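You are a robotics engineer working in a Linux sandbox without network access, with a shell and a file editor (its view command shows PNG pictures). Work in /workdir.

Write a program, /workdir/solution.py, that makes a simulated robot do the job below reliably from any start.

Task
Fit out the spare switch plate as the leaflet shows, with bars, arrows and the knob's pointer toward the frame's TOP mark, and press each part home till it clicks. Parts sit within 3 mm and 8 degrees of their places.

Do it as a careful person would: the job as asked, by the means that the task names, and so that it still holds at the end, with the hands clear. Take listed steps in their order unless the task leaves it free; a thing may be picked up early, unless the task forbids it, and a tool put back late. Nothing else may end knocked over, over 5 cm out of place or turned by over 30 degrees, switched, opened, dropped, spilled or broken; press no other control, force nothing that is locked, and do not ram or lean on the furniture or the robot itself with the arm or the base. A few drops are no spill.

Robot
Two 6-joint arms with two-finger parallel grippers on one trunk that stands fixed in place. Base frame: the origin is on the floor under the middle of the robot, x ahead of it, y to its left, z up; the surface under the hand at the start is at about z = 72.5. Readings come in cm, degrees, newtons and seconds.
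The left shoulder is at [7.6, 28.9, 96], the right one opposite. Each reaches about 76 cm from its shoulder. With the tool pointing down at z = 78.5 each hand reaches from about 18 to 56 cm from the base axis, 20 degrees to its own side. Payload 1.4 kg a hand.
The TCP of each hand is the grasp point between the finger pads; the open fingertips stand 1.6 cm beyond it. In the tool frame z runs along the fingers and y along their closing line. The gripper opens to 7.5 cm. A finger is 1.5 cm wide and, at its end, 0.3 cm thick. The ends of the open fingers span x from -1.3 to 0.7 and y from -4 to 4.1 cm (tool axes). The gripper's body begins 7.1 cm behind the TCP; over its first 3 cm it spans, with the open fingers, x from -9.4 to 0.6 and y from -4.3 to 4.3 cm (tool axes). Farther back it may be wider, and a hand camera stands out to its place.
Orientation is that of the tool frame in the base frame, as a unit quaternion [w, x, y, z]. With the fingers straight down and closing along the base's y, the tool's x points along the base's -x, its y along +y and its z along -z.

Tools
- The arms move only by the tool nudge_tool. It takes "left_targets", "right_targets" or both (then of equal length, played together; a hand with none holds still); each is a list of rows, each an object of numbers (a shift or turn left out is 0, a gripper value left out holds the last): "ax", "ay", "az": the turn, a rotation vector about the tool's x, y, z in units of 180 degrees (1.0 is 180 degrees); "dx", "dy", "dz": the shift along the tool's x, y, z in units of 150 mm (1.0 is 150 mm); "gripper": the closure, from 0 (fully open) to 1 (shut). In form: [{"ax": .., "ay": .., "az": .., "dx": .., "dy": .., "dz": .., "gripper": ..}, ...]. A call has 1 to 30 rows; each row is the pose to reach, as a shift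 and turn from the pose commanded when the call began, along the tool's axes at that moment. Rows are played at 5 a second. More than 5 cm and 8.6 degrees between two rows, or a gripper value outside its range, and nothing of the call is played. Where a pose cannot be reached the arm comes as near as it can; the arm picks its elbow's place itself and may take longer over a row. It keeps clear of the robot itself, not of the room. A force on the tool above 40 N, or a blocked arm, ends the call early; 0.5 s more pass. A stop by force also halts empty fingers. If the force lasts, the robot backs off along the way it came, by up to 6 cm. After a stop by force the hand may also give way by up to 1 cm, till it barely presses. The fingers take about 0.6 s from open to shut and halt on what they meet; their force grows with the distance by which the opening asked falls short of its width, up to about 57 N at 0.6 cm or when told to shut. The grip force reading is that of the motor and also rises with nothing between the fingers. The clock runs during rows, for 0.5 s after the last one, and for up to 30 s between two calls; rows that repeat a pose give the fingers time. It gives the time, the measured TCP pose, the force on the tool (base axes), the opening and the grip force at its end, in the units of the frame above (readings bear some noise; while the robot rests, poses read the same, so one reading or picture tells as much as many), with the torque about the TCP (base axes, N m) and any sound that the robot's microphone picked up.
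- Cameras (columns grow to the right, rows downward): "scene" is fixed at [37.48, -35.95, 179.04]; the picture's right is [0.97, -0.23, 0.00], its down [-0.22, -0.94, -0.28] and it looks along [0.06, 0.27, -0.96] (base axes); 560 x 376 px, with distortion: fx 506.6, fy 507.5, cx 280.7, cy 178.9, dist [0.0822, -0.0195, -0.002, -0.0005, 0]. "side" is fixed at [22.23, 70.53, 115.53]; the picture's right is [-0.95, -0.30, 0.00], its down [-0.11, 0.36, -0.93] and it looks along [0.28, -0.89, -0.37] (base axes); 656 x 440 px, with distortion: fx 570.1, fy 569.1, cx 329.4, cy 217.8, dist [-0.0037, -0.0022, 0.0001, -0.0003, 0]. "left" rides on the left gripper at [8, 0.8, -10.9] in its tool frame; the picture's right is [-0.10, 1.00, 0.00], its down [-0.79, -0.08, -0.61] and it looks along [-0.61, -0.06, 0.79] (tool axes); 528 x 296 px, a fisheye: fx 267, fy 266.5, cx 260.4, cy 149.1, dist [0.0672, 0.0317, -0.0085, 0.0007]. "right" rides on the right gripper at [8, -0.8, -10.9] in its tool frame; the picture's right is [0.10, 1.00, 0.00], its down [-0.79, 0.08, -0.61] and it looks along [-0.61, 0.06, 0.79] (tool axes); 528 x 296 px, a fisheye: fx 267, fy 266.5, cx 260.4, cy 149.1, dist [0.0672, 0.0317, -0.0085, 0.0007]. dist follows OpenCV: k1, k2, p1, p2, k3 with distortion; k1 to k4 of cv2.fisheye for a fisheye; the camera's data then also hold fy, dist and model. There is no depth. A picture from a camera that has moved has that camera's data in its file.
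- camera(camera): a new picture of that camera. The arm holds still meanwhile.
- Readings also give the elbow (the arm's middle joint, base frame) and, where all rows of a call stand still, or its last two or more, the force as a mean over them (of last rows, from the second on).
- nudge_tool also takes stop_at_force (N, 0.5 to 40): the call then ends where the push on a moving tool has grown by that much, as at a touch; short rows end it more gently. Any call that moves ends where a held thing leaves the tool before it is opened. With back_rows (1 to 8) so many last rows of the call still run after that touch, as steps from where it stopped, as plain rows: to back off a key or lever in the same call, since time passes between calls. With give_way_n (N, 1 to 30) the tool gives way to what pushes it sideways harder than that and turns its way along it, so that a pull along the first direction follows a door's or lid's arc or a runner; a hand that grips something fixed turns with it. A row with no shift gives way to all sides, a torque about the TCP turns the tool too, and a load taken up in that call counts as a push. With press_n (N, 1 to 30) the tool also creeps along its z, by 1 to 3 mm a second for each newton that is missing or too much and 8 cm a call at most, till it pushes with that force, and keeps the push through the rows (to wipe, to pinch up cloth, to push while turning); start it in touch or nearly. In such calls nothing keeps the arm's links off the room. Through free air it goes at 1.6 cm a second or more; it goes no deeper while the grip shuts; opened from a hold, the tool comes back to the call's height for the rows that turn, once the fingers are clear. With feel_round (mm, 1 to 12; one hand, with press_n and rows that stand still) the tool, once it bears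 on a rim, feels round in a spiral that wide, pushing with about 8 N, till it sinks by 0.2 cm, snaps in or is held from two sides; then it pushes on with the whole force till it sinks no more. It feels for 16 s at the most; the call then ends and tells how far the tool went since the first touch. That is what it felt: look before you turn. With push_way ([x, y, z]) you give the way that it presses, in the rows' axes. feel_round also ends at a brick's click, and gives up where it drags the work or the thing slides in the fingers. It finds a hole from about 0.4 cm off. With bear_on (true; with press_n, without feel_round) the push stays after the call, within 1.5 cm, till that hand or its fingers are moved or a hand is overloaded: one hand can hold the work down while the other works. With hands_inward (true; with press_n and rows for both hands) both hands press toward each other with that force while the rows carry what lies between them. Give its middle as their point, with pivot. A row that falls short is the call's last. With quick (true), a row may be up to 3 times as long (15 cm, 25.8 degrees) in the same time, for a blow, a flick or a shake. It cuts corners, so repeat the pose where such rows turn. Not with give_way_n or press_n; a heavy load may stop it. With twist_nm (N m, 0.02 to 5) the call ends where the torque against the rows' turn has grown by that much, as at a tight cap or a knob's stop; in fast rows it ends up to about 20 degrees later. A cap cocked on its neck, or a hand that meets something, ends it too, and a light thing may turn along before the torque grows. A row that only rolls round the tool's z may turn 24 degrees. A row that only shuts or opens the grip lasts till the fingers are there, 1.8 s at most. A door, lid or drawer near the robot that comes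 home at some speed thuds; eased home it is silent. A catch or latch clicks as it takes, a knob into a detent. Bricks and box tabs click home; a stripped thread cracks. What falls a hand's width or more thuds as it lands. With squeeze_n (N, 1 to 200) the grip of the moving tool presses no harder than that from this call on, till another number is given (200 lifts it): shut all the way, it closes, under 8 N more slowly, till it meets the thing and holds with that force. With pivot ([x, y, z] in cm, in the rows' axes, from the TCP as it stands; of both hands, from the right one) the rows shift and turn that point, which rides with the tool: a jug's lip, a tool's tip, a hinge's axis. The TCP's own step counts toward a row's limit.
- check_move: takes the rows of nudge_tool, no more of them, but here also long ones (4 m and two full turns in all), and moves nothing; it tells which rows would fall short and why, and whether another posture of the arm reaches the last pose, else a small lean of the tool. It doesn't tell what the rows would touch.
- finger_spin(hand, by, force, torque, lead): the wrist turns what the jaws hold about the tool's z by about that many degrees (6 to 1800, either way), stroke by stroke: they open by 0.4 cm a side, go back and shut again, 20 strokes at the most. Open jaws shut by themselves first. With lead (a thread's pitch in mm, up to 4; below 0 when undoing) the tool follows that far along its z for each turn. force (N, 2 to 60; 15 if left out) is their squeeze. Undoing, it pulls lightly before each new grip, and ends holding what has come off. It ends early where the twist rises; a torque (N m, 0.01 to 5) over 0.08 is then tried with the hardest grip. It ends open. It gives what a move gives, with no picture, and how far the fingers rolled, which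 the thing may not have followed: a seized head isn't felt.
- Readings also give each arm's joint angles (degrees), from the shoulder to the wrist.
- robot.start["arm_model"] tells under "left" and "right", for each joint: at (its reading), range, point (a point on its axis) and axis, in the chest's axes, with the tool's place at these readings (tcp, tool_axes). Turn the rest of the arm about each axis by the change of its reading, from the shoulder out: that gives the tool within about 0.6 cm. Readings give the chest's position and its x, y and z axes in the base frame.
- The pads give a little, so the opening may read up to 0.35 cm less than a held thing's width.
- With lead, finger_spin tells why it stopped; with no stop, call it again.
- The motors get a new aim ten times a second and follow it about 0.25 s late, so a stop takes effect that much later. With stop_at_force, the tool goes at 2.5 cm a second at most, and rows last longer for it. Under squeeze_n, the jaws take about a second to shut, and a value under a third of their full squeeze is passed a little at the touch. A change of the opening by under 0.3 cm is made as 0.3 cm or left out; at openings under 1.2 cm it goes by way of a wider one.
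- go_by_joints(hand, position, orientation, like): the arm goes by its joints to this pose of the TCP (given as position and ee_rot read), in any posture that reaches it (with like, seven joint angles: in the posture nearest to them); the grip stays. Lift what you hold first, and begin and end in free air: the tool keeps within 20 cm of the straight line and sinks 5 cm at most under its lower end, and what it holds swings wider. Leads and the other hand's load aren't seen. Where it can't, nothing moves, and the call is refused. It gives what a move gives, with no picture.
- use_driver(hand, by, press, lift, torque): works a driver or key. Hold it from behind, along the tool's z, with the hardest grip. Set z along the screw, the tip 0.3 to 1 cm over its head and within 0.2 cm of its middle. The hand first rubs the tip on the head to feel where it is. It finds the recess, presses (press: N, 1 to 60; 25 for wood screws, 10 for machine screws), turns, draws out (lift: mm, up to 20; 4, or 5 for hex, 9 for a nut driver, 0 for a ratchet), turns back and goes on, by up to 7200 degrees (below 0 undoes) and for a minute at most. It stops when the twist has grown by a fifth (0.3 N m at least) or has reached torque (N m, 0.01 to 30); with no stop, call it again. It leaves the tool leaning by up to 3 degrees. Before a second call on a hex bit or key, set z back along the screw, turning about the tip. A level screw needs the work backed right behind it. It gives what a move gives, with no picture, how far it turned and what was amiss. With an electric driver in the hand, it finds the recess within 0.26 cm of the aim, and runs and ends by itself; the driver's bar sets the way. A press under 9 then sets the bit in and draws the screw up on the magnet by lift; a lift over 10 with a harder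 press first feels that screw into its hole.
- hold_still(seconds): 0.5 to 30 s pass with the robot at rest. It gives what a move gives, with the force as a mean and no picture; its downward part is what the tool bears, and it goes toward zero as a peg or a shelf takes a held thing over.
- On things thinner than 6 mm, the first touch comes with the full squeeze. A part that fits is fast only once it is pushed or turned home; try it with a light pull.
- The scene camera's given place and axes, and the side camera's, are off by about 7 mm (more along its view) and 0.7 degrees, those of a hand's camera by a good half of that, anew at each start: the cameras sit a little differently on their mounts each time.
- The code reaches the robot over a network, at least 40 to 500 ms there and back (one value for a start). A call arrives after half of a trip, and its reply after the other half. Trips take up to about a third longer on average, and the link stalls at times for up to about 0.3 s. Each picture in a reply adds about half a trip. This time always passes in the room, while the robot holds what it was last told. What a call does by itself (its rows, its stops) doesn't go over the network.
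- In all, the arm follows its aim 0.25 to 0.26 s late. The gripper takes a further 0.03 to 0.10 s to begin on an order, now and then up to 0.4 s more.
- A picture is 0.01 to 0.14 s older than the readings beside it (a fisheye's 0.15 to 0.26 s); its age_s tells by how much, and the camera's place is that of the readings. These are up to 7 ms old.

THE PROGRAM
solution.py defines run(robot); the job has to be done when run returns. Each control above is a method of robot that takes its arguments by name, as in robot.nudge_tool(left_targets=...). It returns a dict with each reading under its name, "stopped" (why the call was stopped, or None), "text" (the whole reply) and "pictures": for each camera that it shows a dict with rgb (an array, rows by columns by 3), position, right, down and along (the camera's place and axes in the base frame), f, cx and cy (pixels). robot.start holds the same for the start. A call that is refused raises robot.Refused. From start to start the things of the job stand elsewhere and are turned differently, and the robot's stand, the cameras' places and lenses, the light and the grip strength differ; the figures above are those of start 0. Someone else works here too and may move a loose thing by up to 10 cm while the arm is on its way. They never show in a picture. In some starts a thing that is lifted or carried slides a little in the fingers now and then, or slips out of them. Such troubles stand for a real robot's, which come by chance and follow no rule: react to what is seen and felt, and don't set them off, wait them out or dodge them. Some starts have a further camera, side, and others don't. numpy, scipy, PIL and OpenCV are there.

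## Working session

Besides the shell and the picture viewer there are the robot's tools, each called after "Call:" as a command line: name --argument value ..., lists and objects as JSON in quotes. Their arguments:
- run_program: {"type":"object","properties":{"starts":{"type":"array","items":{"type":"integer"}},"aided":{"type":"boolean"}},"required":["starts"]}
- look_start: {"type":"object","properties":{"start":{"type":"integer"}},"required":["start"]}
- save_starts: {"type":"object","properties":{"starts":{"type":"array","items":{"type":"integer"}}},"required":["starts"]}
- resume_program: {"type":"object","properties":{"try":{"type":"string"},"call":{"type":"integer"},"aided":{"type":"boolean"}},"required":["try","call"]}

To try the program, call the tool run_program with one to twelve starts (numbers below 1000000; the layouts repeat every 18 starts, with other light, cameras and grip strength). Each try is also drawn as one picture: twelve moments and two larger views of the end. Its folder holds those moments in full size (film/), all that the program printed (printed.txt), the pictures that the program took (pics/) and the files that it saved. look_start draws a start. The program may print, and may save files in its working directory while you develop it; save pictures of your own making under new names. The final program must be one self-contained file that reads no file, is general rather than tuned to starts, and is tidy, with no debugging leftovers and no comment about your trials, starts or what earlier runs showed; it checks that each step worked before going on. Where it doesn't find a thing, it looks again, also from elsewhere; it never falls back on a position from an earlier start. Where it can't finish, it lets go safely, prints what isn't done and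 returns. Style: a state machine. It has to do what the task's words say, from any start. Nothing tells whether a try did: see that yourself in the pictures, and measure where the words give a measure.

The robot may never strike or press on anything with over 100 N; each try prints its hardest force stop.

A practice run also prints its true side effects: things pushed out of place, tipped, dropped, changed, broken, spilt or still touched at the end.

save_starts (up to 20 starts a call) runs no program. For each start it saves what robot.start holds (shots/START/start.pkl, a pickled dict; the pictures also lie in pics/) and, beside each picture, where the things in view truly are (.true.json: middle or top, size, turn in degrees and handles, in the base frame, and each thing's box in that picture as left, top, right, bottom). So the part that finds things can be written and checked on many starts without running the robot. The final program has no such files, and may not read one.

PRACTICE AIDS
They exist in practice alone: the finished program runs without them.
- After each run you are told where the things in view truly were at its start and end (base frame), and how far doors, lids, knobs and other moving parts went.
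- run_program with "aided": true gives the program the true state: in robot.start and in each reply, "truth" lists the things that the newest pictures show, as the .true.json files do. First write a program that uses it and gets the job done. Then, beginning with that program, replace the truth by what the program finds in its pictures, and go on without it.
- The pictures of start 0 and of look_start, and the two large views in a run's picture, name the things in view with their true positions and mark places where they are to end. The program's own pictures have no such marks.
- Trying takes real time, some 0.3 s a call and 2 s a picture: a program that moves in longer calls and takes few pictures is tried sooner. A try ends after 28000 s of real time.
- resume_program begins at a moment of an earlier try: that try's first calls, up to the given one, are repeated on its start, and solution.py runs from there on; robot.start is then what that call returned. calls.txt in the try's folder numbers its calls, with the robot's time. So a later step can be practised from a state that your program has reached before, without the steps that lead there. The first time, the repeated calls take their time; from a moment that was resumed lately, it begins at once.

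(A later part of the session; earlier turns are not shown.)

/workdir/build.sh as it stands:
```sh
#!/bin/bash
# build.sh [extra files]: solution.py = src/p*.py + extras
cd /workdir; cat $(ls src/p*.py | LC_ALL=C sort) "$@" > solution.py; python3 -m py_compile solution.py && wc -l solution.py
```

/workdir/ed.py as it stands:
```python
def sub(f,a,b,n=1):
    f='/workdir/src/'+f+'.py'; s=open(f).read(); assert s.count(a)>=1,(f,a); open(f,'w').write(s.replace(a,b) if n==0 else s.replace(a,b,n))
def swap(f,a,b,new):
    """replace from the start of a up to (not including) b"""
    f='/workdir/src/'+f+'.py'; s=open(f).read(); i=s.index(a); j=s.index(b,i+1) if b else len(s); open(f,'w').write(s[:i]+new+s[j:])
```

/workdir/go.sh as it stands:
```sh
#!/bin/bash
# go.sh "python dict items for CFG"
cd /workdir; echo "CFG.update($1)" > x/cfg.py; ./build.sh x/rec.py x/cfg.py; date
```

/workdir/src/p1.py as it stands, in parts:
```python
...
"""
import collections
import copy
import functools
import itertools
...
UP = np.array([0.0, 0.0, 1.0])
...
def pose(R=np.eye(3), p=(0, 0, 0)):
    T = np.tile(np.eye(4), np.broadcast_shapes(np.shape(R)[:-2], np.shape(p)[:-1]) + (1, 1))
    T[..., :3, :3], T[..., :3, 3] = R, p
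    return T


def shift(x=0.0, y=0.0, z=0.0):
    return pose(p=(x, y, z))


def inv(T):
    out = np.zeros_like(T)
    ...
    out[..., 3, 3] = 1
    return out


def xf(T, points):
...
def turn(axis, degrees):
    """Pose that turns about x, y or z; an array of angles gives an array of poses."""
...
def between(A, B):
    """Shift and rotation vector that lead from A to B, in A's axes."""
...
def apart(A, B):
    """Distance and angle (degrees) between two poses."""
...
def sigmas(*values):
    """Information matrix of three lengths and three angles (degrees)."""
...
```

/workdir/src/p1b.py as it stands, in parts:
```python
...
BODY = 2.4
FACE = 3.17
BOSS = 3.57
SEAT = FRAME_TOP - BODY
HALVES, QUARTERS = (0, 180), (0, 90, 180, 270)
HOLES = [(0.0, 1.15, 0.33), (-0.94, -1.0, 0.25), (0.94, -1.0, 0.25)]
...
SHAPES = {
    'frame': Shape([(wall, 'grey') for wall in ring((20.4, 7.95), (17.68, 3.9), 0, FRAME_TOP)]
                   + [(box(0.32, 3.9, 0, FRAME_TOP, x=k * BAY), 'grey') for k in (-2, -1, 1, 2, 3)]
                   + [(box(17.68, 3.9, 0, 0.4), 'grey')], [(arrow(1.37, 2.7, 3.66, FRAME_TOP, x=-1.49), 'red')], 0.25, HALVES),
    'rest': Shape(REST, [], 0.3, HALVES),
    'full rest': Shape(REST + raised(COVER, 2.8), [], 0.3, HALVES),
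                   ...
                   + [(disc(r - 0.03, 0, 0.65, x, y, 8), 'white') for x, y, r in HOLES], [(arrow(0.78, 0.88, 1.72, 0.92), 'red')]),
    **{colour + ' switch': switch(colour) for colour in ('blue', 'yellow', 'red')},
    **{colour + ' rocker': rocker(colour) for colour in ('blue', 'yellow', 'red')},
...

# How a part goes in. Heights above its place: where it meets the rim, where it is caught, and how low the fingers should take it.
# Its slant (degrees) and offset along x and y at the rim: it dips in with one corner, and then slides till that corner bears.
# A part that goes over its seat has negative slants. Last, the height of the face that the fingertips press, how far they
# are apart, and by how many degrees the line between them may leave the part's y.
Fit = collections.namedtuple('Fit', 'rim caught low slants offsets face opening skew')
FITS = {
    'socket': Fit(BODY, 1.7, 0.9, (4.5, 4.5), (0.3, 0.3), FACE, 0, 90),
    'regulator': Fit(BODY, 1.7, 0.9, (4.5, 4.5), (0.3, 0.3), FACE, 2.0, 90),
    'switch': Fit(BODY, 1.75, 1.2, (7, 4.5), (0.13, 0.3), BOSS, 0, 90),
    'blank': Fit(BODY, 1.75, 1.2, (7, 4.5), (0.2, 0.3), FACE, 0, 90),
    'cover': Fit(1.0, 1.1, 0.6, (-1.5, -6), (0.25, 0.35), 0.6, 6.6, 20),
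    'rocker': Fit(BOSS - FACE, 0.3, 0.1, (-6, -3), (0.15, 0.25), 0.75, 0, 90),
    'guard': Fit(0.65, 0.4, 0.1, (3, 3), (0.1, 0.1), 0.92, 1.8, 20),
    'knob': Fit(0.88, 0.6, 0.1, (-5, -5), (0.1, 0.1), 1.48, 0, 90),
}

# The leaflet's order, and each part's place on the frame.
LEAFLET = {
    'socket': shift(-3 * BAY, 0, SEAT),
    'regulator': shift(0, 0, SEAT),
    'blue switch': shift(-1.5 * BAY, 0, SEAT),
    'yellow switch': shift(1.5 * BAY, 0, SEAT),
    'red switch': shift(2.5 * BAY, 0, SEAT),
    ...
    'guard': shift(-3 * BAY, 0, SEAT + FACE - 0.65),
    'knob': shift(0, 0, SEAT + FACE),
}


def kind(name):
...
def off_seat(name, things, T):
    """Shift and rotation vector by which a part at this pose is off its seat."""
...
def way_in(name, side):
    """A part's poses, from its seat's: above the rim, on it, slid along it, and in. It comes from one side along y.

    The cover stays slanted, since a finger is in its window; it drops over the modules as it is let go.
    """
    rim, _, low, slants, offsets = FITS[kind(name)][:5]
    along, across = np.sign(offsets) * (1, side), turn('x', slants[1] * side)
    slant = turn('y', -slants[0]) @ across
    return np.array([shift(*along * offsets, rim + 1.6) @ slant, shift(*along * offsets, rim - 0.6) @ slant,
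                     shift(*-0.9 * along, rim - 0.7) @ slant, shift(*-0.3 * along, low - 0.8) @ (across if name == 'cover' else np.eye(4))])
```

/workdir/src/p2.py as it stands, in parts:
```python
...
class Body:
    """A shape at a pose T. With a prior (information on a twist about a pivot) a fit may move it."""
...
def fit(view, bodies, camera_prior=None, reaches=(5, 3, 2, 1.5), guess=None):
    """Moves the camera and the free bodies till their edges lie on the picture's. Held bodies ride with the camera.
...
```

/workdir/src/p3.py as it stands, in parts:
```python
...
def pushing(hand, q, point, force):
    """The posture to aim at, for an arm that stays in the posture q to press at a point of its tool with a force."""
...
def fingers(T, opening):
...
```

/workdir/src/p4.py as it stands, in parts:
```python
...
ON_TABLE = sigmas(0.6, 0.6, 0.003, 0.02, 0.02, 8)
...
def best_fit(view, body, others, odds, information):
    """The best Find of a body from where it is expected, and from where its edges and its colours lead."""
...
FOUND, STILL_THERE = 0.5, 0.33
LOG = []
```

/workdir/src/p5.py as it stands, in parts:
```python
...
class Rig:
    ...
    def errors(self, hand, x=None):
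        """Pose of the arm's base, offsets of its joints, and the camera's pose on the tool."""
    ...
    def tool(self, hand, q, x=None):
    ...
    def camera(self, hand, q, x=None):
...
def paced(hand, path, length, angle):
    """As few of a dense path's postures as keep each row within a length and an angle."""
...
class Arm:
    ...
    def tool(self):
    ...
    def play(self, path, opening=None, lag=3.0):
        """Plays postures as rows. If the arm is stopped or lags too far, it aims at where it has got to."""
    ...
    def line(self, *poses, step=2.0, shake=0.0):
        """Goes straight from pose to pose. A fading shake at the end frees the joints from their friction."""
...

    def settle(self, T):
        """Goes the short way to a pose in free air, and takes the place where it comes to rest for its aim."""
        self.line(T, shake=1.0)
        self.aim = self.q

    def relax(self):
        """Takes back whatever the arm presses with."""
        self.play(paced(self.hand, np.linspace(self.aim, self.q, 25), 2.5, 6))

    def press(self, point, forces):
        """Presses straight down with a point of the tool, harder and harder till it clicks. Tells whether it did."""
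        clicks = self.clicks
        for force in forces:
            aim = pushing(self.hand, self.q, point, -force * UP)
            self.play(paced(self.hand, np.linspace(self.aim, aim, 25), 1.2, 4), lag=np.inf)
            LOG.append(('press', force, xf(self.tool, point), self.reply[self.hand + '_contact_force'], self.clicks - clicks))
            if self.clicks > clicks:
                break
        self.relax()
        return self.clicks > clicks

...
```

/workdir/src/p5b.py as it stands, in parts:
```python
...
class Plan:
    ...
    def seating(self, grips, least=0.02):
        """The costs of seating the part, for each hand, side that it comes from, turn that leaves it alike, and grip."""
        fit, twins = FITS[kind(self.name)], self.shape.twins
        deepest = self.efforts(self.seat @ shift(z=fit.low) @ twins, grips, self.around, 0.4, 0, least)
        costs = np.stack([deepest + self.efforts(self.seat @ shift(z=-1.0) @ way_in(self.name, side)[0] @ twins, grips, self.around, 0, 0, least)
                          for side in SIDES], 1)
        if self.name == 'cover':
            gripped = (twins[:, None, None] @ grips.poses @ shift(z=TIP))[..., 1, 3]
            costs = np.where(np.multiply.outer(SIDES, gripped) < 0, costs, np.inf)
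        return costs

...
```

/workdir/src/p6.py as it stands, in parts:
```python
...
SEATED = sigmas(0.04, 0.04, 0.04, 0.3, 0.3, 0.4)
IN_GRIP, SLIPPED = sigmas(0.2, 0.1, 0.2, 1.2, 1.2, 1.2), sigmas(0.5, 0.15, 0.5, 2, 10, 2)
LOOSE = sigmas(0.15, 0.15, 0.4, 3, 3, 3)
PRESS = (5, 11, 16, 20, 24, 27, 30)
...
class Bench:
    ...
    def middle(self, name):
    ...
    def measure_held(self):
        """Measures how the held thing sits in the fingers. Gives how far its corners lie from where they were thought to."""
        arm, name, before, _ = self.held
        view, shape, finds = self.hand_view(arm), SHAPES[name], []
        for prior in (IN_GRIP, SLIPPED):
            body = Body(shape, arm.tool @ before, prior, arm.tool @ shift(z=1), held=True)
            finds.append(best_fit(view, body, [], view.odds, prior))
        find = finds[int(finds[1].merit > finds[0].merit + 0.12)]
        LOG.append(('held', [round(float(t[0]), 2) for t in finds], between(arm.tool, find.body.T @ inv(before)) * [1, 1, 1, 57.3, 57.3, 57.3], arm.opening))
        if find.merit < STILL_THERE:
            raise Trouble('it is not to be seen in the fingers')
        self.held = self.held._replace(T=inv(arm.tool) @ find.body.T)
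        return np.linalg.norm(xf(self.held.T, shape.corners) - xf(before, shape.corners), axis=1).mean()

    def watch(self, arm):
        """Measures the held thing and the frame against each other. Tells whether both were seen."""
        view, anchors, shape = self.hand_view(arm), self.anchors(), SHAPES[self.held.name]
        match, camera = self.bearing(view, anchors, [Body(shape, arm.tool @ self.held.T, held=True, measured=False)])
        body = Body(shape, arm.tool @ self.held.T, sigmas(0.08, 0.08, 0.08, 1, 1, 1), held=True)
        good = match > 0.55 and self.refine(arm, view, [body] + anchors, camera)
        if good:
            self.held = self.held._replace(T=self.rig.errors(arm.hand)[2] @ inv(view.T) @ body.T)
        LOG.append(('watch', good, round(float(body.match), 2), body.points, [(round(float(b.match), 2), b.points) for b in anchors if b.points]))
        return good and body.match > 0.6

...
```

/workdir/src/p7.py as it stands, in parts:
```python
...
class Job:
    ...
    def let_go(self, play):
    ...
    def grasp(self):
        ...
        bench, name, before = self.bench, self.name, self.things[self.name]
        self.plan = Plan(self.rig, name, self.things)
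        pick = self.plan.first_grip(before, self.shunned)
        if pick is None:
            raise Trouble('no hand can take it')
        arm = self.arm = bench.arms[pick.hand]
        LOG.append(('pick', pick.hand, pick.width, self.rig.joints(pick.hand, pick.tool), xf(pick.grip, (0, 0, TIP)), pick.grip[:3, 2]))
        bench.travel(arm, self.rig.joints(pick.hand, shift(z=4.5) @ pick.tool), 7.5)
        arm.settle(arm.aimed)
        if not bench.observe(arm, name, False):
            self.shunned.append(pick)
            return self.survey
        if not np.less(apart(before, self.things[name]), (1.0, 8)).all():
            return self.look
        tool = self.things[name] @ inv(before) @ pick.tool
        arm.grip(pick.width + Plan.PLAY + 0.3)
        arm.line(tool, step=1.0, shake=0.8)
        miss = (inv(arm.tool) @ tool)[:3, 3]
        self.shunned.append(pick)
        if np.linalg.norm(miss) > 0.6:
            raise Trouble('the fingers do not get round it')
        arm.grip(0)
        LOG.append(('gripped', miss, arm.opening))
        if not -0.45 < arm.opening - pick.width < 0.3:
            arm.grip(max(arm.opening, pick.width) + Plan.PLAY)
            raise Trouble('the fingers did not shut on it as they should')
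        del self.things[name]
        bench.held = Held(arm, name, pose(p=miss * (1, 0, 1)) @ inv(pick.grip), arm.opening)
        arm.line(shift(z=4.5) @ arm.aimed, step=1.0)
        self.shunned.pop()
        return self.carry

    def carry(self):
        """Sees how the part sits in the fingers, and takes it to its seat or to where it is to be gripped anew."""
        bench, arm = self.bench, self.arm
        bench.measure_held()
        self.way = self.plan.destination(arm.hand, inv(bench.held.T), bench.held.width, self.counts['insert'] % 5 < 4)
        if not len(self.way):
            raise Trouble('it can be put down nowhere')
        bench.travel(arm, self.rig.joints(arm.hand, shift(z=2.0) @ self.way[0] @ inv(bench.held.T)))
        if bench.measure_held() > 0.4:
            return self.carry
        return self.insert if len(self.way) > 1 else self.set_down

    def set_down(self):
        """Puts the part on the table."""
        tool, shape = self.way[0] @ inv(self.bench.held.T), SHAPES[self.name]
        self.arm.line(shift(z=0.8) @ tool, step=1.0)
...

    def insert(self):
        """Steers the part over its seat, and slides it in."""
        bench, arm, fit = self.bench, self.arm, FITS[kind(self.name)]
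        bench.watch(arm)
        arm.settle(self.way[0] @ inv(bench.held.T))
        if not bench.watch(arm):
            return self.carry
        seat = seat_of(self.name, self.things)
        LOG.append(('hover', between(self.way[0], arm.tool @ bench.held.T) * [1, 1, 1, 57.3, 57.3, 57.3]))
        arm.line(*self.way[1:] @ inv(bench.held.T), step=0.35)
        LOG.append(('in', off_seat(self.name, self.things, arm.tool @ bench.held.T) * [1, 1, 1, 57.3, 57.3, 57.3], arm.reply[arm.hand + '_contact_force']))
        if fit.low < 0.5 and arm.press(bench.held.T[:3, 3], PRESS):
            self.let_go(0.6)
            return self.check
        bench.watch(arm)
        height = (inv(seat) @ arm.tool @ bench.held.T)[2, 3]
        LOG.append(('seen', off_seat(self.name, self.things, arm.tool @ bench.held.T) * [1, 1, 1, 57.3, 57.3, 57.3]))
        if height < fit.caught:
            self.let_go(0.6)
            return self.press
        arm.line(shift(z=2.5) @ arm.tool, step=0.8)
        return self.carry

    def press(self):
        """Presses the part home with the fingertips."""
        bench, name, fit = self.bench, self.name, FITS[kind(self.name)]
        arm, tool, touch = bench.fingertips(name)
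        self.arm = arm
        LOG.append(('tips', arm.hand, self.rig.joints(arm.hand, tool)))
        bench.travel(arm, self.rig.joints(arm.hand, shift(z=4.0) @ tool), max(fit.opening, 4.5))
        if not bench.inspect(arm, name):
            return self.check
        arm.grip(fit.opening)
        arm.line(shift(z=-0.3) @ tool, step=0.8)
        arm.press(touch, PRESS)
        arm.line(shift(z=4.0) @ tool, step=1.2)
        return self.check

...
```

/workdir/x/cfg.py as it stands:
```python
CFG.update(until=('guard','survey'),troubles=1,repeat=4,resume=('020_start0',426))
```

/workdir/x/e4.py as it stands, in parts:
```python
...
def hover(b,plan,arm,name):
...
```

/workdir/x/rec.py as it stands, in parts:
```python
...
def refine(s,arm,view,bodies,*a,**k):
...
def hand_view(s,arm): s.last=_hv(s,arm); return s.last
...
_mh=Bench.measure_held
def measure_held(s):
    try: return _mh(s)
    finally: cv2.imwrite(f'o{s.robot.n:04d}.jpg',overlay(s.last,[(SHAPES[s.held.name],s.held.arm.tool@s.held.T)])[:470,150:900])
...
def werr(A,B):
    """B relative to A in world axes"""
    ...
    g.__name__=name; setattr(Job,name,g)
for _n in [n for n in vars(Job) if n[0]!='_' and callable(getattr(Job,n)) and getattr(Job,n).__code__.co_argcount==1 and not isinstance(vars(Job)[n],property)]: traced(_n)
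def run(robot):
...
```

View /workdir/v/mo.jpg

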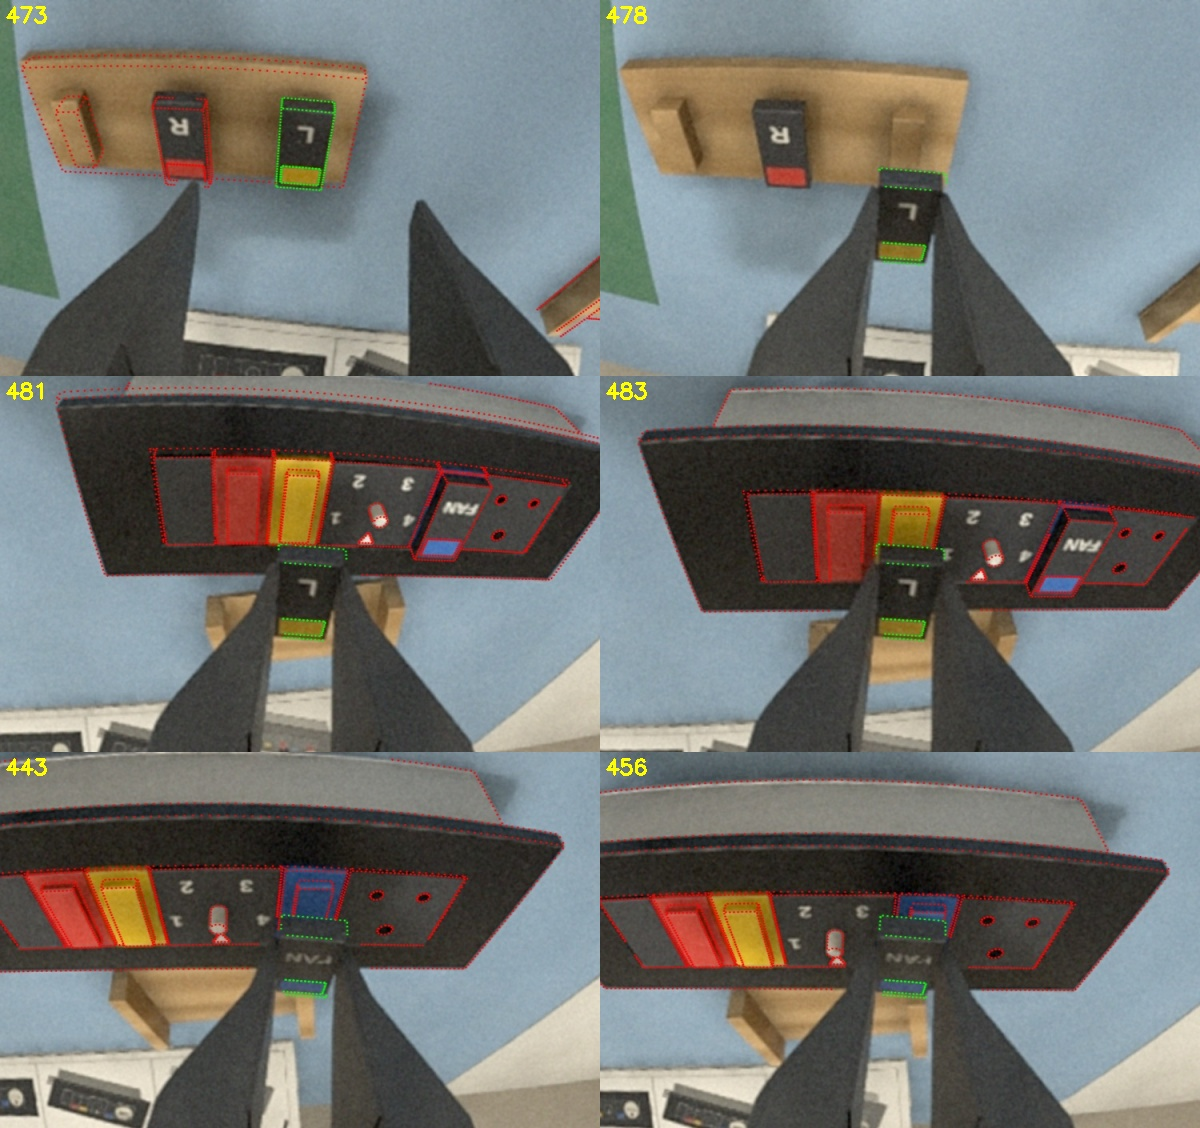

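View /workdir/start0/pics/000_scene.png

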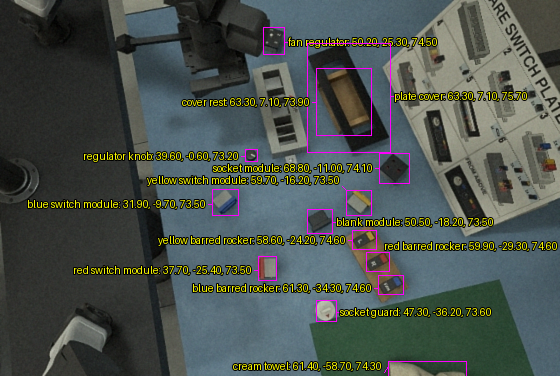

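```bash
cd /workdir && grep -h -E "gripped|hover|held \[" runs/01[5-9]*/printed.txt runs/02*/printed.txt | cut -c1-120; cat lag2.py | head -40; ls x
```

```text
    gripped [ 0.    0.18 -0.04] 4.47
    held [0.72] [-0.    0.07  0.32  0.56 -0.09 -1.35] 4.47
    held [0.71] [ 0.01 -0.   -0.02  0.21 -0.32  0.3 ] 4.47
    hover [ 0.06 -0.44 -0.4  -0.77 -0.73  0.97]
    gripped [-0.03  0.1   0.15] 4.42
    held [0.88] [ 0.   -0.03 -0.01 -0.26  0.27 -0.73] 4.42
    held [0.73] [ 0.01  0.07 -0.02  1.19 -0.11  0.62] 4.42
    hover [ 0.   -0.05 -0.39 -0.26  0.04 -0.32]
    gripped [-0.09 -0.13 -0.22] 4.39
    held [0.64, 0.64] [ 0.12 -0.04 -0.33 -1.33  0.37 -0.93] 4.39
    held [0.81] [-0.04  0.04  0.15  1.15 -1.22  0.5 ] 4.39
    gripped [-0.04  0.01 -0.1 ] 4.42
    held [0.69] [-0.18  0.07  0.11  0.77  0.06  0.1 ] 4.42
    held [0.78] [ 0.53  0.02 -0.43  1.15 -7.11  0.1 ] 4.42
    held [0.81] [-0.01  0.07  0.05  1.    0.03  0.2 ] 4.42
    held [0.8] [-0.1  -0.22  0.1  -4.11  1.37 -0.61] 4.42
    gripped [-0.17  0.2  -0.2 ] 4.39
    held [0.65, 0.64] [ 0.06  0.08 -0.02  1.51 -1.19 -0.95] 4.39
    held [0.5, 0.49] [ 0.   -0.07  0.03 -1.26  0.38  0.83] 4.39
    hover [-0.14  0.01  0.22 -0.64  0.16  0.13]
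    held [0.57, 0.57] [-0.01 -0.02 -0.02 -0.23  0.14  0.59] 4.39
    held [0.66] [ 0.04  0.07  0.04  1.13 -0.19 -0.83] 4.39
    hover [ 0.2   0.09 -0.13  0.76 -0.03  0.08]
    hover [-0.28  0.    0.2  -0.37  0.49  0.18]
    gripped [-0.04  0.13  0.11] 3.48
    held [0.77] [ 0.04  0.08 -0.    0.5   0.33  1.16] 3.48
    held [0.78] [-0.1  -0.06  0.01 -0.25  0.2  -0.91] 3.48
    gripped [-0.15 -0.   -0.1 ] 4.42
    held [0.76] [-0.07  0.12  0.04  2.03 -0.94  1.01] 4.42
    held [0.96] [ 0.25 -0.23 -0.3  -3.83 -3.18 -0.97] 4.42
    gripped [0.06 0.01 0.06] 4.42
    held [0.64, 0.63] [ 0.09  0.07  0.07  1.26 -1.77 -0.52] 4.5
    held [0.62, 0.62] [-0.04 -0.08 -0.09 -1.07 -0.05  0.54] 4.39
    hover [ 0.18 -0.    0.16 -0.23 -0.16 -0.11]
    gripped [ 0.34 -0.2  -0.13] 4.45
    held [0.69] [-0.04  0.06 -0.05  1.42 -0.49  0.25] 4.42
    held [0.59, 0.59] [-0.08  0.04  0.01 -0.03  0.69 -0.12] 4.42
    gripped [ 0.2   0.08 -0.11] 4.42
    held [0.55, 0.51] [-0.25  0.05  0.2   1.18  2.64  0.93] 4.42
    held [0.88] [ 0.56 -0.06 -0.31 -1.92 -8.42 -0.42] 4.42
    held [0.89] [-0.04 -0.13  0.15 -2.28  0.25 -0.48] 4.42
    held [0.7] [-0.17 -0.01  0.05 -0.08  3.   -0.11] 4.42
    gripped [ 0.05 -0.18 -0.07] 4.42
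    held [-0.17, 0.5] [  1.47  -0.02   0.31   0.71 -30.36   0.58] 4.42
    held [-0.01, -0.11] [  0.19  -0.28   0.44  -7.01 -23.28   0.71] 4.39
    held [0.65, 0.65] [-0.05  0.02  0.    0.69 -0.12  0.41] 4.5
    held [0.46, 0.46] [-0.11 -0.02  0.16 -0.43  0.08 -0.16] 4.39
    hover [-0.1  -0.12 -0.34  0.16  0.56  0.18]
    gripped [ 0.06  0.1  -0.08] 4.42
    held [0.84, 0.84] [-0.13  0.01 -0.03  0.03 -0.01  0.  ] 4.42
    held [0.93, 0.93] [ 0.06 -0.02 -0.05 -0.08  0.05  0.04] 4.42
    gripped [-0.02 -0.06 -0.01] 4.39
    held [0.7, 0.7] [-0.03 -0.01 -0.02  0.05  0.04  0.15] 4.39
    held [0.6, 0.59] [-0.    0.    0.01 -0.07 -0.05 -0.05] 4.39
    hover [-0.07 -0.05  0.18 -0.24 -0.05 -0.13]
    gripped [ 0.03  0.03 -0.09] 2.08
    held [0.8, 0.77] [-0.05 -0.   -0.2   0.22  1.13 -0.69] 2.08
    held [0.79, 0.79] [-0.01  0.01 -0.06  0.37  0.15 -0.1 ] 2.08
    held [0.69, 0.7] [-0.06 -0.01 -0.29  0.05  0.88 -0.57] 2.08
    held [0.73, 0.72] [-0.    0.01  0.02  0.11  0.34 -0.12] 2.08
    hover [-0.1  -0.32 -0.32 -0.67 -0.43 -0.73]
    gripped [ 0.03 -0.02  0.02] 2.05
    held [0.7, 0.75] [-0.   -0.09  0.24 -4.42  0.4  -0.38] 2.05
    held [0.66, 0.67] [-0.   -0.04  0.17 -1.01  0.12  0.03] 2.05
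    hover [ 0.23  0.61 -1.02  1.58 -0.41 -0.14]
    gripped [ 0.16 -0.13 -0.29] 4.32
    held [0.82, 0.82] [-0.39 -0.04  0.25 -0.31  0.47 -0.31] 4.32
    held [0.66, 0.6] [-0.03  0.03  0.24  0.74  0.35 -1.12] 4.29
    gripped [-0.14 -0.1  -0.32] 4.32
    held [0.88, 0.92] [ 0.06 -0.05  0.23  0.05  0.34  0.05] 4.32
    held [0.55, 0.55] [0.02 0.02 0.03 0.14 1.2  0.21] 4.26
    gripped [0.26 0.06 0.17] 2.0
    held [0.61, 0.63] [ 0.27  0.01 -0.33  0.18 -1.63 -0.01] 2.0
    held [0.55, 0.47] [ 0.07  0.03 -0.05  0.69 -0.89  0.44] 2.0
    hover [ 0.09 -0.04 -0.28 -0.25 -0.43  0.21]
    held [0.56, 0.59] [-0.07  0.    0.07  0.33  0.06 -0.25] 2.0
    held [0.54, 0.65] [ 0.   -0.06  0.01 -0.85 -0.38 -0.54] 2.0
    hover [ 0.69 -0.84 -0.72 -2.41 -1.15 -0.39]
    gripped [0.19 0.02 0.23] 2.0
    held [0.74, 0.86] [ 0.24  0.02 -0.83  0.99  3.49  0.56] 2.0
    held [0.69, 0.7] [ 0.04 -0.02 -0.07 -0.11  0.41  0.  ] 2.0
    hover [ 0.09 -0.01  0.03 -0.24 -0.07  0.74]
__name__='x'; exec(open('/workdir/lag.py').read())
from scipy.optimize import least_squares
L=chain([('015',0),('016',111),('017',146),('018',288),('019',374),('020',415)])
D=data(L,pickle.load(open('/workdir/shots/0/start.pkl','rb')))
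D=[d for d in D if np.abs(d[3]).max()<1.6 and (d[0]<393 or d[1]=='right') and abs(d[7][2])<3 and np.abs(d[4]).max()>1.0]
im=np.full((600,1500,3),255,np.uint8)
for r,h in enumerate(SHOULDERS):
    E=[d for d in D if d[1]==h]; Q=np.array([d[2] for d in E]); q=Q+np.array([d[3] for d in E]); dq=np.array([d[4] for d in E]); P=forward(h,Q); c=shift(35,0,85)
    def lagf(x): return q-joints(h,c@twist(x[:6])@inv(c)@P)
    reach=np.hypot(*(P[:,:2,3]-SHOULDERS[h][:2]).T)[:,None]/40-1
    def res(x): return (lagf(x)+(x[6:12]+reach*x[18:24])*np.tanh(dq/.3)-x[12:18]*(reach+1)*[0,1,1,1,0,0]).ravel()
    s=least_squares(lambda x:np.r_[res(x),.3*x[12:]],np.zeros(24),loss='soft_l1',f_scale=.2); x=s.x; print(h,len(E),x[:6]*S6,'\n phi',x[6:12],x[18:24],'sag',x[12:18],'\n rms',res(x).reshape(-1,6).std(0))
    lg=lagf(x); e1=forward(h,q)[:,:3,3]-forward(h,q-lg)[:,:3,3]; e2=forward(h,q)[:,:3,3]-forward(h,q-res(x).reshape(-1,6))[:,:3,3]; print(' tip raw',e1.mean(0),e1.std(0),'after',e2.std(0))
    for j in range(6):
        cx,cy=125+250*j,150+300*r
        for v in(-1,-.5,0,.5,1): cv2.line(im,(cx-115,cy-int(v*120)),(cx+115,cy-int(v*120)),(200,200,200) if v else (0,0,0))
        cv2.line(im,(cx,cy-140),(cx,cy+140),(0,0,0))
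        for a,b,k in zip(dq,lg,Q): cv2.circle(im,(int(cx+24*np.arcsinh(a[j]*2)),int(cy-120*b[j])),2,(0,0,255) if k[1]>55 else (255,0,0),-1)
cv2.imwrite('/workdir/v/o.png',im)
cfg.py
e1.py
e2.py
e3.py
e4.py
e5.py
e6.py
e7.py
rec.py
```

```bash
cd /workdir && cp -r src /tmp/src_ctx6 && cat > /tmp/e.py <<'EOF'
import sys; sys.path.insert(0,'/workdir')
from ed import *
swap('p1b',"# How a part goes in.","# The leaflet's order",'''# How a part goes in. Heights above its place: where it meets the rim, where it is caught, and how low the fingers should take it.
# Its slant (degrees) and offset along x and y at the rim: it dips in with one corner, and then slides till that corner bears.
# A part that goes over its seat has negative slants. Last, the height of the face that the fingertips press, how far they
# are apart, and by how many degrees the line between them may leave the part's y.
Fit = collections.namedtuple('Fit', 'rim caught low slants offsets face opening skew')
FITS = {
    'socket': Fit(BODY, 1.7, 0.9, (4.5, 4.5), (0.3, 0.3), FACE, 0, 90),
    'regulator': Fit(BODY, 1.7, 0.9, (4.5, 4.5), (0.3, 0.3), FACE, 2.0, 90),
    **{colour + ' switch': Fit(BODY, 1.75, 1.2, (7, 4.5), (0.13, 0.3), BOSS, 0, 90) for colour in COLOURS},
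    'blank': Fit(BODY, 1.75, 1.2, (7, 4.5), (0.2, 0.3), FACE, 0, 90),
    'cover': Fit(1.0, 1.1, 0.6, (-1.5, -6), (0.25, 0.35), 0.6, 6.6, 20),
    **{colour + ' rocker': Fit(BOSS - FACE, 0.28, 0.12, (-9, -4.5), (x, 0.45), 0.75, 0, 90)
       for colour, x in zip(COLOURS, (-0.35, -0.35, 0.35))},
    'guard': Fit(0.65, 0.5, 0.25, (0, 10), (0, 0.45), 0.92, 1.8, 20),
    'knob': Fit(0.88, 0.7, 0.35, (0, -12), (0, 0.5), 1.48, 0, 90),
}

''')
sub('p1b',"HALVES, QUARTERS =","COLOURS = ('blue', 'yellow', 'red')\nHALVES, QUARTERS =")
sub('p1b',"for colour in ('blue', 'yellow', 'red')","for colour in COLOURS",0)
sub('p1b',"""    'knob': shift(0, 0, SEAT + FACE),
}
""","""    'knob': shift(0, 0, SEAT + FACE),
}
CAPS = [name for name in LEAFLET if FITS[name].rim < 1]
""")
swap('p1b',"    rim, _, low, slants, offsets = FITS",None,'''    rim, _, low, slants, offsets = FITS[name][:5]
    along, across = np.sign(offsets) * (1, side), turn('x', slants[1] * side)
    slant, start = turn('y', -slants[0] * along[0]) @ across, along * np.abs(offsets)
    return np.array([shift(*start, rim + 1.6) @ slant, shift(*start, rim - 0.6) @ slant, shift(*-0.9 * along, rim - 0.7) @ slant,
                     shift(*-0.3 * along, low - 0.8) @ (across if name == 'cover' else np.eye(4))])
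''')
for f in ('p5b','p6','p7'):
    sub(f,"FITS[kind(self.name)]","FITS[self.name]",0) if f!='p6' else None
sub('p6',"FITS[kind(name)]","FITS[name]",0)
sub('p5b',"shift(z=-1.0) @ way_in","shift(z=-1.5 if self.name in CAPS else -1.0) @ way_in")
sub('p1',"import collections\n","import collections\nimport contextlib\n")
swap('p5',"    def settle(","    def relax",'''    def settle(self, T, within=0.3):
        """Goes the short way to a pose in free air, and takes the place where it comes to rest for its aim."""
        for _ in range(4):
            self.line(T, step=1.2, shake=0.9)
            self.aim = self.q
            miss = apart(T, self.tool)[0]
            LOG.append(('settle', (T - self.tool)[:3, 3]))
            if not within < miss < 1:
                break

''')
swap('p5',"        for force in forces:","        self.relax()\n        return",'''        with contextlib.suppress(Trouble):
            for force in forces:
                aim = pushing(self.hand, self.q, point, -force * UP)
                self.play(paced(self.hand, np.linspace(self.aim, aim, 25), 1.2, 4), lag=np.inf)
                LOG.append(('press', force, xf(self.tool, point), self.reply[self.hand + '_contact_force'], self.clicks - clicks))
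                if self.clicks > clicks:
                    break
''')
sub('p6',"IN_GRIP, SLIPPED = sigmas(0.2, 0.1, 0.2, 1.2, 1.2, 1.2), sigmas(0.5, 0.15, 0.5, 2, 10, 2)\n",
 "STEADY, IN_GRIP, SLIPPED = (0.08, 0.08, 0.08, 1, 1, 1), (0.2, 0.1, 0.2, 1.2, 1.2, 1.2), (0.5, 0.15, 0.5, 2, 10, 2)\n")
swap('p6',"    def measure_held(","        find = finds[",'''    def held_body(self, spread):
        """The held thing as a body that a fit may move. A picture tells little of how far away a small one is."""
        arm, name, T, _ = self.held
        prior = sigmas(*np.multiply(spread, (1, 1, 0.2 if name in CAPS else 1, 1, 1, 1)))
        return Body(SHAPES[name], arm.tool @ T, prior, arm.tool @ shift(z=1) @ turn('y', -33), held=True)

    def measure_held(self):
        """Measures how the held thing sits in the fingers. Gives how far its corners lie from where they were thought to."""
        arm, name, before, _ = self.held
        view, shape = self.hand_view(arm), SHAPES[name]
        finds = [best_fit(view, body, [], view.odds, body.prior) for body in map(self.held_body, (IN_GRIP, SLIPPED))]
''')
sub('p6',"body = Body(shape, arm.tool @ self.held.T, sigmas(0.08, 0.08, 0.08, 1, 1, 1), held=True)","body = self.held_body(STEADY)")
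sub('p6',"""        del self.things[name]
        if find.merit > STILL_THERE:
            self.refine(arm, view, [find.body] + others, find.camera)
            self.things[found] = self.rig.camera(arm.hand, arm.q) @ inv(view.T) @ find.body.T
        return name in self.things
""","""        del self.things[name]
        if find.merit > STILL_THERE:
            self.measure_around(arm, view, found, find)
        return name in self.things

    def measure_around(self, arm, view, name, find):
        \"\"\"Fits a found thing together with those round it that are where they should be.\"\"\"
        expected, view.T = view.T, find.camera
        bodies = {other: Body(SHAPES[other], T, ON_TABLE) for other, T in self.things.items()
                  if other != name and np.linalg.norm(self.middle(other) - xf(find.body.T, find.body.shape.centre)) < 9 + SHAPES[other].radius}
        fit(view, [Body(find.body.shape, find.body.T, measured=False), *bodies.values()], None, (6, 4, 2.5, 1.5))
        for other, body in bodies.items():
            body.measured = body.match > 0.7 and body.points > 30
        LOG.append(('around', [(o, round(float(b.match), 2), b.points) for o, b in bodies.items()]))
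        bodies[name], view.T = find.body, expected
        self.refine(arm, view, list(bodies.values()), find.camera)
        LOG.append(('camera', werr(expected, view.T)))
        correction = self.rig.camera(arm.hand, arm.q) @ inv(view.T)
        self.things.update({other: correction @ body.T for other, body in bodies.items()
                            if body.measured and other not in ['frame', *self.seated]})
""")
sub('p7',"""        arm.settle(arm.aimed)
""","""        arm.settle(arm.aimed, np.inf)
""")
sub('p7',"        arm.line(tool, step=1.0, shake=0.8)\n","        arm.settle(tool, 0.2 if name in CAPS else 0.35)\n")
sub('p7',"        return self.insert if len(self.way) > 1 else self.set_down\n","        return self.set_down if len(self.way) == 1 else self.gauge if self.name in CAPS else self.insert\n")
swap('p7',"    def insert(self):","    def press(self):",'''    def hover(self, T):
        """Steers the part to a pose above its seat. Tells whether both were seen there."""
        self.bench.watch(self.arm)
        self.arm.settle(T @ inv(self.bench.held.T))
        return self.bench.watch(self.arm)

    def height(self):
        """How high the part that is held stands above its seat."""
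        self.bench.watch(self.arm)
        LOG.append(('seen', off_seat(self.name, self.things, self.arm.tool @ self.bench.held.T) * [1, 1, 1, 57.3, 57.3, 57.3], self.arm.reply[self.arm.hand + '_contact_force']))
        return off_seat(self.name, self.things, self.arm.tool @ self.bench.held.T)[2]

    def gauge(self):
        """Rests a small part on the rim of its seat, to feel how far from the camera it sits in the fingers."""
        bench, arm, level = self.bench, self.arm, pose(self.way[-1, :3, :3], self.way[0, :3, 3])
        if not self.hover(level):
            return self.carry
        arm.line(shift(z=-2.5) @ level @ inv(bench.held.T), step=0.4)
        error = self.height() - FITS[self.name].rim
        sight = bench.held.T[:3, 3] - self.rig.errors(arm.hand)[2][:3, 3]
        bench.held = bench.held._replace(T=pose(p=-sight * np.clip(error, -0.5, 0.5) / (arm.tool[2, :3] @ sight)) @ bench.held.T)
        arm.line(level @ inv(bench.held.T), self.way[0] @ inv(bench.held.T), step=1.0)
        return self.insert

    def insert(self):
        """Steers the part over its seat, and slides it in."""
        bench, arm = self.bench, self.arm
        if not self.hover(self.way[0]):
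            return self.carry
        LOG.append(('hover', between(self.way[0], arm.tool @ bench.held.T) * [1, 1, 1, 57.3, 57.3, 57.3]))
        for T in self.way[1:]:
            arm.line(T @ inv(bench.held.T), step=0.35)
            LOG.append(('in', off_seat(self.name, self.things, arm.tool @ bench.held.T) * [1, 1, 1, 57.3, 57.3, 57.3], arm.reply[arm.hand + '_contact_force']))
        if self.height() < FITS[self.name].caught:
            self.let_go(0.6)
            return self.press
        arm.line(shift(z=2.5) @ arm.tool, step=0.8)
        return self.carry

''')
sub('p7',"FITS[kind(self.name)]","FITS[self.name]",0) if 'kind(' in open('/workdir/src/p7.py').read() else None
EOF
python3 /tmp/e.py && grep -n "kind(" src/*.py; sed -i "s/getattr(Job,n).__code__.co_argcount==1 and/getattr(Job,n).__code__.co_argcount==1 and n not in ('height','misplaced','clicked') and/" x/rec.py; ./go.sh "until=('guard','survey'),troubles=1,repeat=4,resume=('021_start0',467)"
```

```text
src/p1b.py:91:def kind(name):
src/p5b.py:103:    for closing, width, points, bites, cost in HANDLES[kind(name)]:
1834 solution.py
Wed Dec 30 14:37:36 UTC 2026
```

Call:
resume_program --try "021_start0" --call 467

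```text
start 0: the program ran to its end; ended at 969 s after 135 calls; force stops 0; side effects: none; picture: runs/022_start0/film.png
truly, at the start (base frame, cm): socket module middle [68.8, -11.0, 74.1], turned -146.0 degrees; fan regulator middle [50.2, 25.3, 74.5], turned 58.0 degrees; blank module middle [50.5, -18.2, 73.5], turned 106.0 degrees; blue switch module middle [31.9, -9.7, 73.5], turned 118.0 degrees; blue barred rocker middle [61.3, -34.3, 74.6], turned -75.0 degrees; yellow switch module middle [59.7, -16.2, 73.5], turned -145.0 degrees; yellow barred rocker middle [58.6, -24.2, 74.6], turned -75.0 degrees; red switch module middle [37.7, -25.4, 73.5], turned -12.0 degrees; red barred rocker middle [59.9, -29.3, 74.6], turned -75.0 degrees; regulator knob middle [39.6, -0.6, 73.2], turned -130.0 degrees; socket guard middle [47.3, -36.2, 73.6], turned -168.0 degrees; plate cover middle [63.3, 7.1, 75.7], turned -81.0 degrees; cover rest middle [63.3, 7.1, 73.9], turned -81.0 degrees; cream towel middle [61.4, -58.7, 74.3], its own corners [[50.8, -63.3, 73.0], [60.0, -66.4, 73.0], [73.3, -70.0, 72.9], [52.8, -59.1, 78.2]], 32% lying open
truly, at the end (base frame, cm): socket module middle [48.0, 14.5, 75.7], turned -90.0 degrees; fan regulator middle [48.0, 7.8, 76.2], turned -89.0 degrees; blank module middle [48.0, -0.1, 75.7], turned -90.0 degrees; blue switch module middle [48.0, 11.2, 75.9], turned -90.0 degrees; blue barred rocker middle [48.0, 11.2, 77.7], turned -90.0 degrees; yellow switch module middle [48.0, 4.4, 75.9], turned -90.0 degrees; yellow barred rocker middle [48.0, 4.4, 77.7], turned -90.0 degrees; red switch module middle [48.0, 2.2, 75.9], turned 90.0 degrees; red barred rocker middle [48.0, 2.2, 77.7],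 turned -90.0 degrees; regulator knob middle [39.6, -0.6, 73.2], turned -130.0 degrees; socket guard middle [47.3, -36.2, 73.6], turned -168.0 degrees; plate cover middle [48.0, 7.8, 76.9], turned -90.0 degrees; cover rest middle [63.3, 7.1, 73.9], turned -81.0 degrees; rocker board middle [59.8, -29.3, 73.5], turned -75.0 degrees; switch plate leaflet middle [86.1, -6.1, 85.8], turned -82.0 degrees
rocker insert
    bearing [0.87] 305
    watch True 0.82 134 [(1.0, 11), (0.83, 66), (0.96, 96), (0.85, 132)]
    settle [-0.05  0.18 -0.21]
    bearing [0.86] 307
    watch True 0.85 133 [(1.0, 9), (0.86, 69), (0.94, 96), (0.84, 132)]
    hover [ 0.11  0.09  0.25  0.5   0.02 -0.13]
    in [ 0.37 -0.37  0.39  4.73  8.93 -0.46] [1.2, -3.1, 1.5]
    in [ 0.01  0.    0.41  3.66  7.68 -0.68] [-2.8, -1.6, 3.1]
    in [ 0.08 -0.05  0.38 -0.49 -0.69  0.19] [1.9, -3.2, 3.7]
    bearing [0.92] 347
    watch True 0.85 102 [(0.9, 69), (0.97, 31), (0.97, 30), (1.0, 95), (0.91, 149)]
    seen [ 0.21 -0.14  0.36 -0.39 -1.75 -0.39] [1.9, -3.2, 3.7]
[572 t=930 cpu=23] red rocker carry
    held [0.6, 0.6] [-0.01  0.01 -0.01  0.03 -0.12 -0.15] 4.29
    held [0.47, 0.41] [-0.02  0.    0.    0.33  1.13 -0.05] 4.29
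[575 t=932 cpu=24] red rocker gauge
    bearing [0.76, 0.78] 358
    watch True 0.78 121 [(1.0, 42), (0.45, 108), (0.94, 96), (0.85, 130)]
    settle [ 0.06 -0.12  0.17]
    bearing [0.88] 313
    watch True 0.78 127 [(0.92, 25), (0.83, 42), (1.0, 99), (0.85, 132)]
    bearing [0.89] 343
    watch True 0.78 128 [(0.86, 44), (0.5, 4), (0.96, 27), (1.0, 93), (0.84, 147)]
    seen [ 0.39 -0.37  0.4  -0.1   0.09  0.18] [1.5, -2.3, 3.4]
[581 t=941 cpu=25] red rocker insert
    bearing [0.87] 282
    watch True 0.79 131 [(1.0, 11), (0.77, 44), (0.95, 97), (0.96, 110)]
    settle [0.03 0.03 0.05]
    bearing [0.92] 306
    watch True 0.69 121 [(1.0, 15), (0.87, 47), (0.97, 95), (0.95, 116)]
    hover [ 0.03 -0.14 -0.12 -0.15  0.45 -0.03]
    in [ 0.48 -0.29  0.42  4.9   8.87 -0.22] [1.3, -2.3, 3.5]
    in [-0.11  0.22  0.42  4.16  7.95 -0.52] [-5.1, 1.0, 2.6]
    in [-0.14  0.1   0.12  0.26 -0.01 -0.  ] [-9.2, 5.0, 3.0]
    bearing [0.91] 389
    watch True 0.83 96 [(0.94, 70), (0.93, 15), (0.97, 32), (1.0, 95), (0.85, 176)]
    seen [-0.02  0.05  0.11  0.66 -0.95 -0.55] [-9.2, 5.0, 3.0]
[591 t=954 cpu=26] red rocker press
    tips left [-36.23  63.13  48.59  61.62  -6.67  53.36]
    bearing [0.78, 0.91] 276
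    inspect red rocker 0.81 0.81 145 [-0.07 -0.03  0.24 -0.28  2.11  0.56]
    press 5 [47.87  3.72 77.93] [3.0, -2.2, 4.4] 0
    press 11 [47.84  3.75 77.79] [2.9, -2.3, 11.4] 0
    ODD 598 {'heard': 'snap'}
    press 16 [47.82  3.82 77.51] [-6.2, 3.5, 14.0] 1
[600 t=966 cpu=28] red rocker check
    bearing [0.92] 309
    inspect red rocker 0.82 0.83 130 [-0.1   0.04  0.11  1.24  1.96  1.4 ]
[602 t=968 cpu=29] red rocker choose
[602 t=968 cpu=29] guard survey
STOPPED
```

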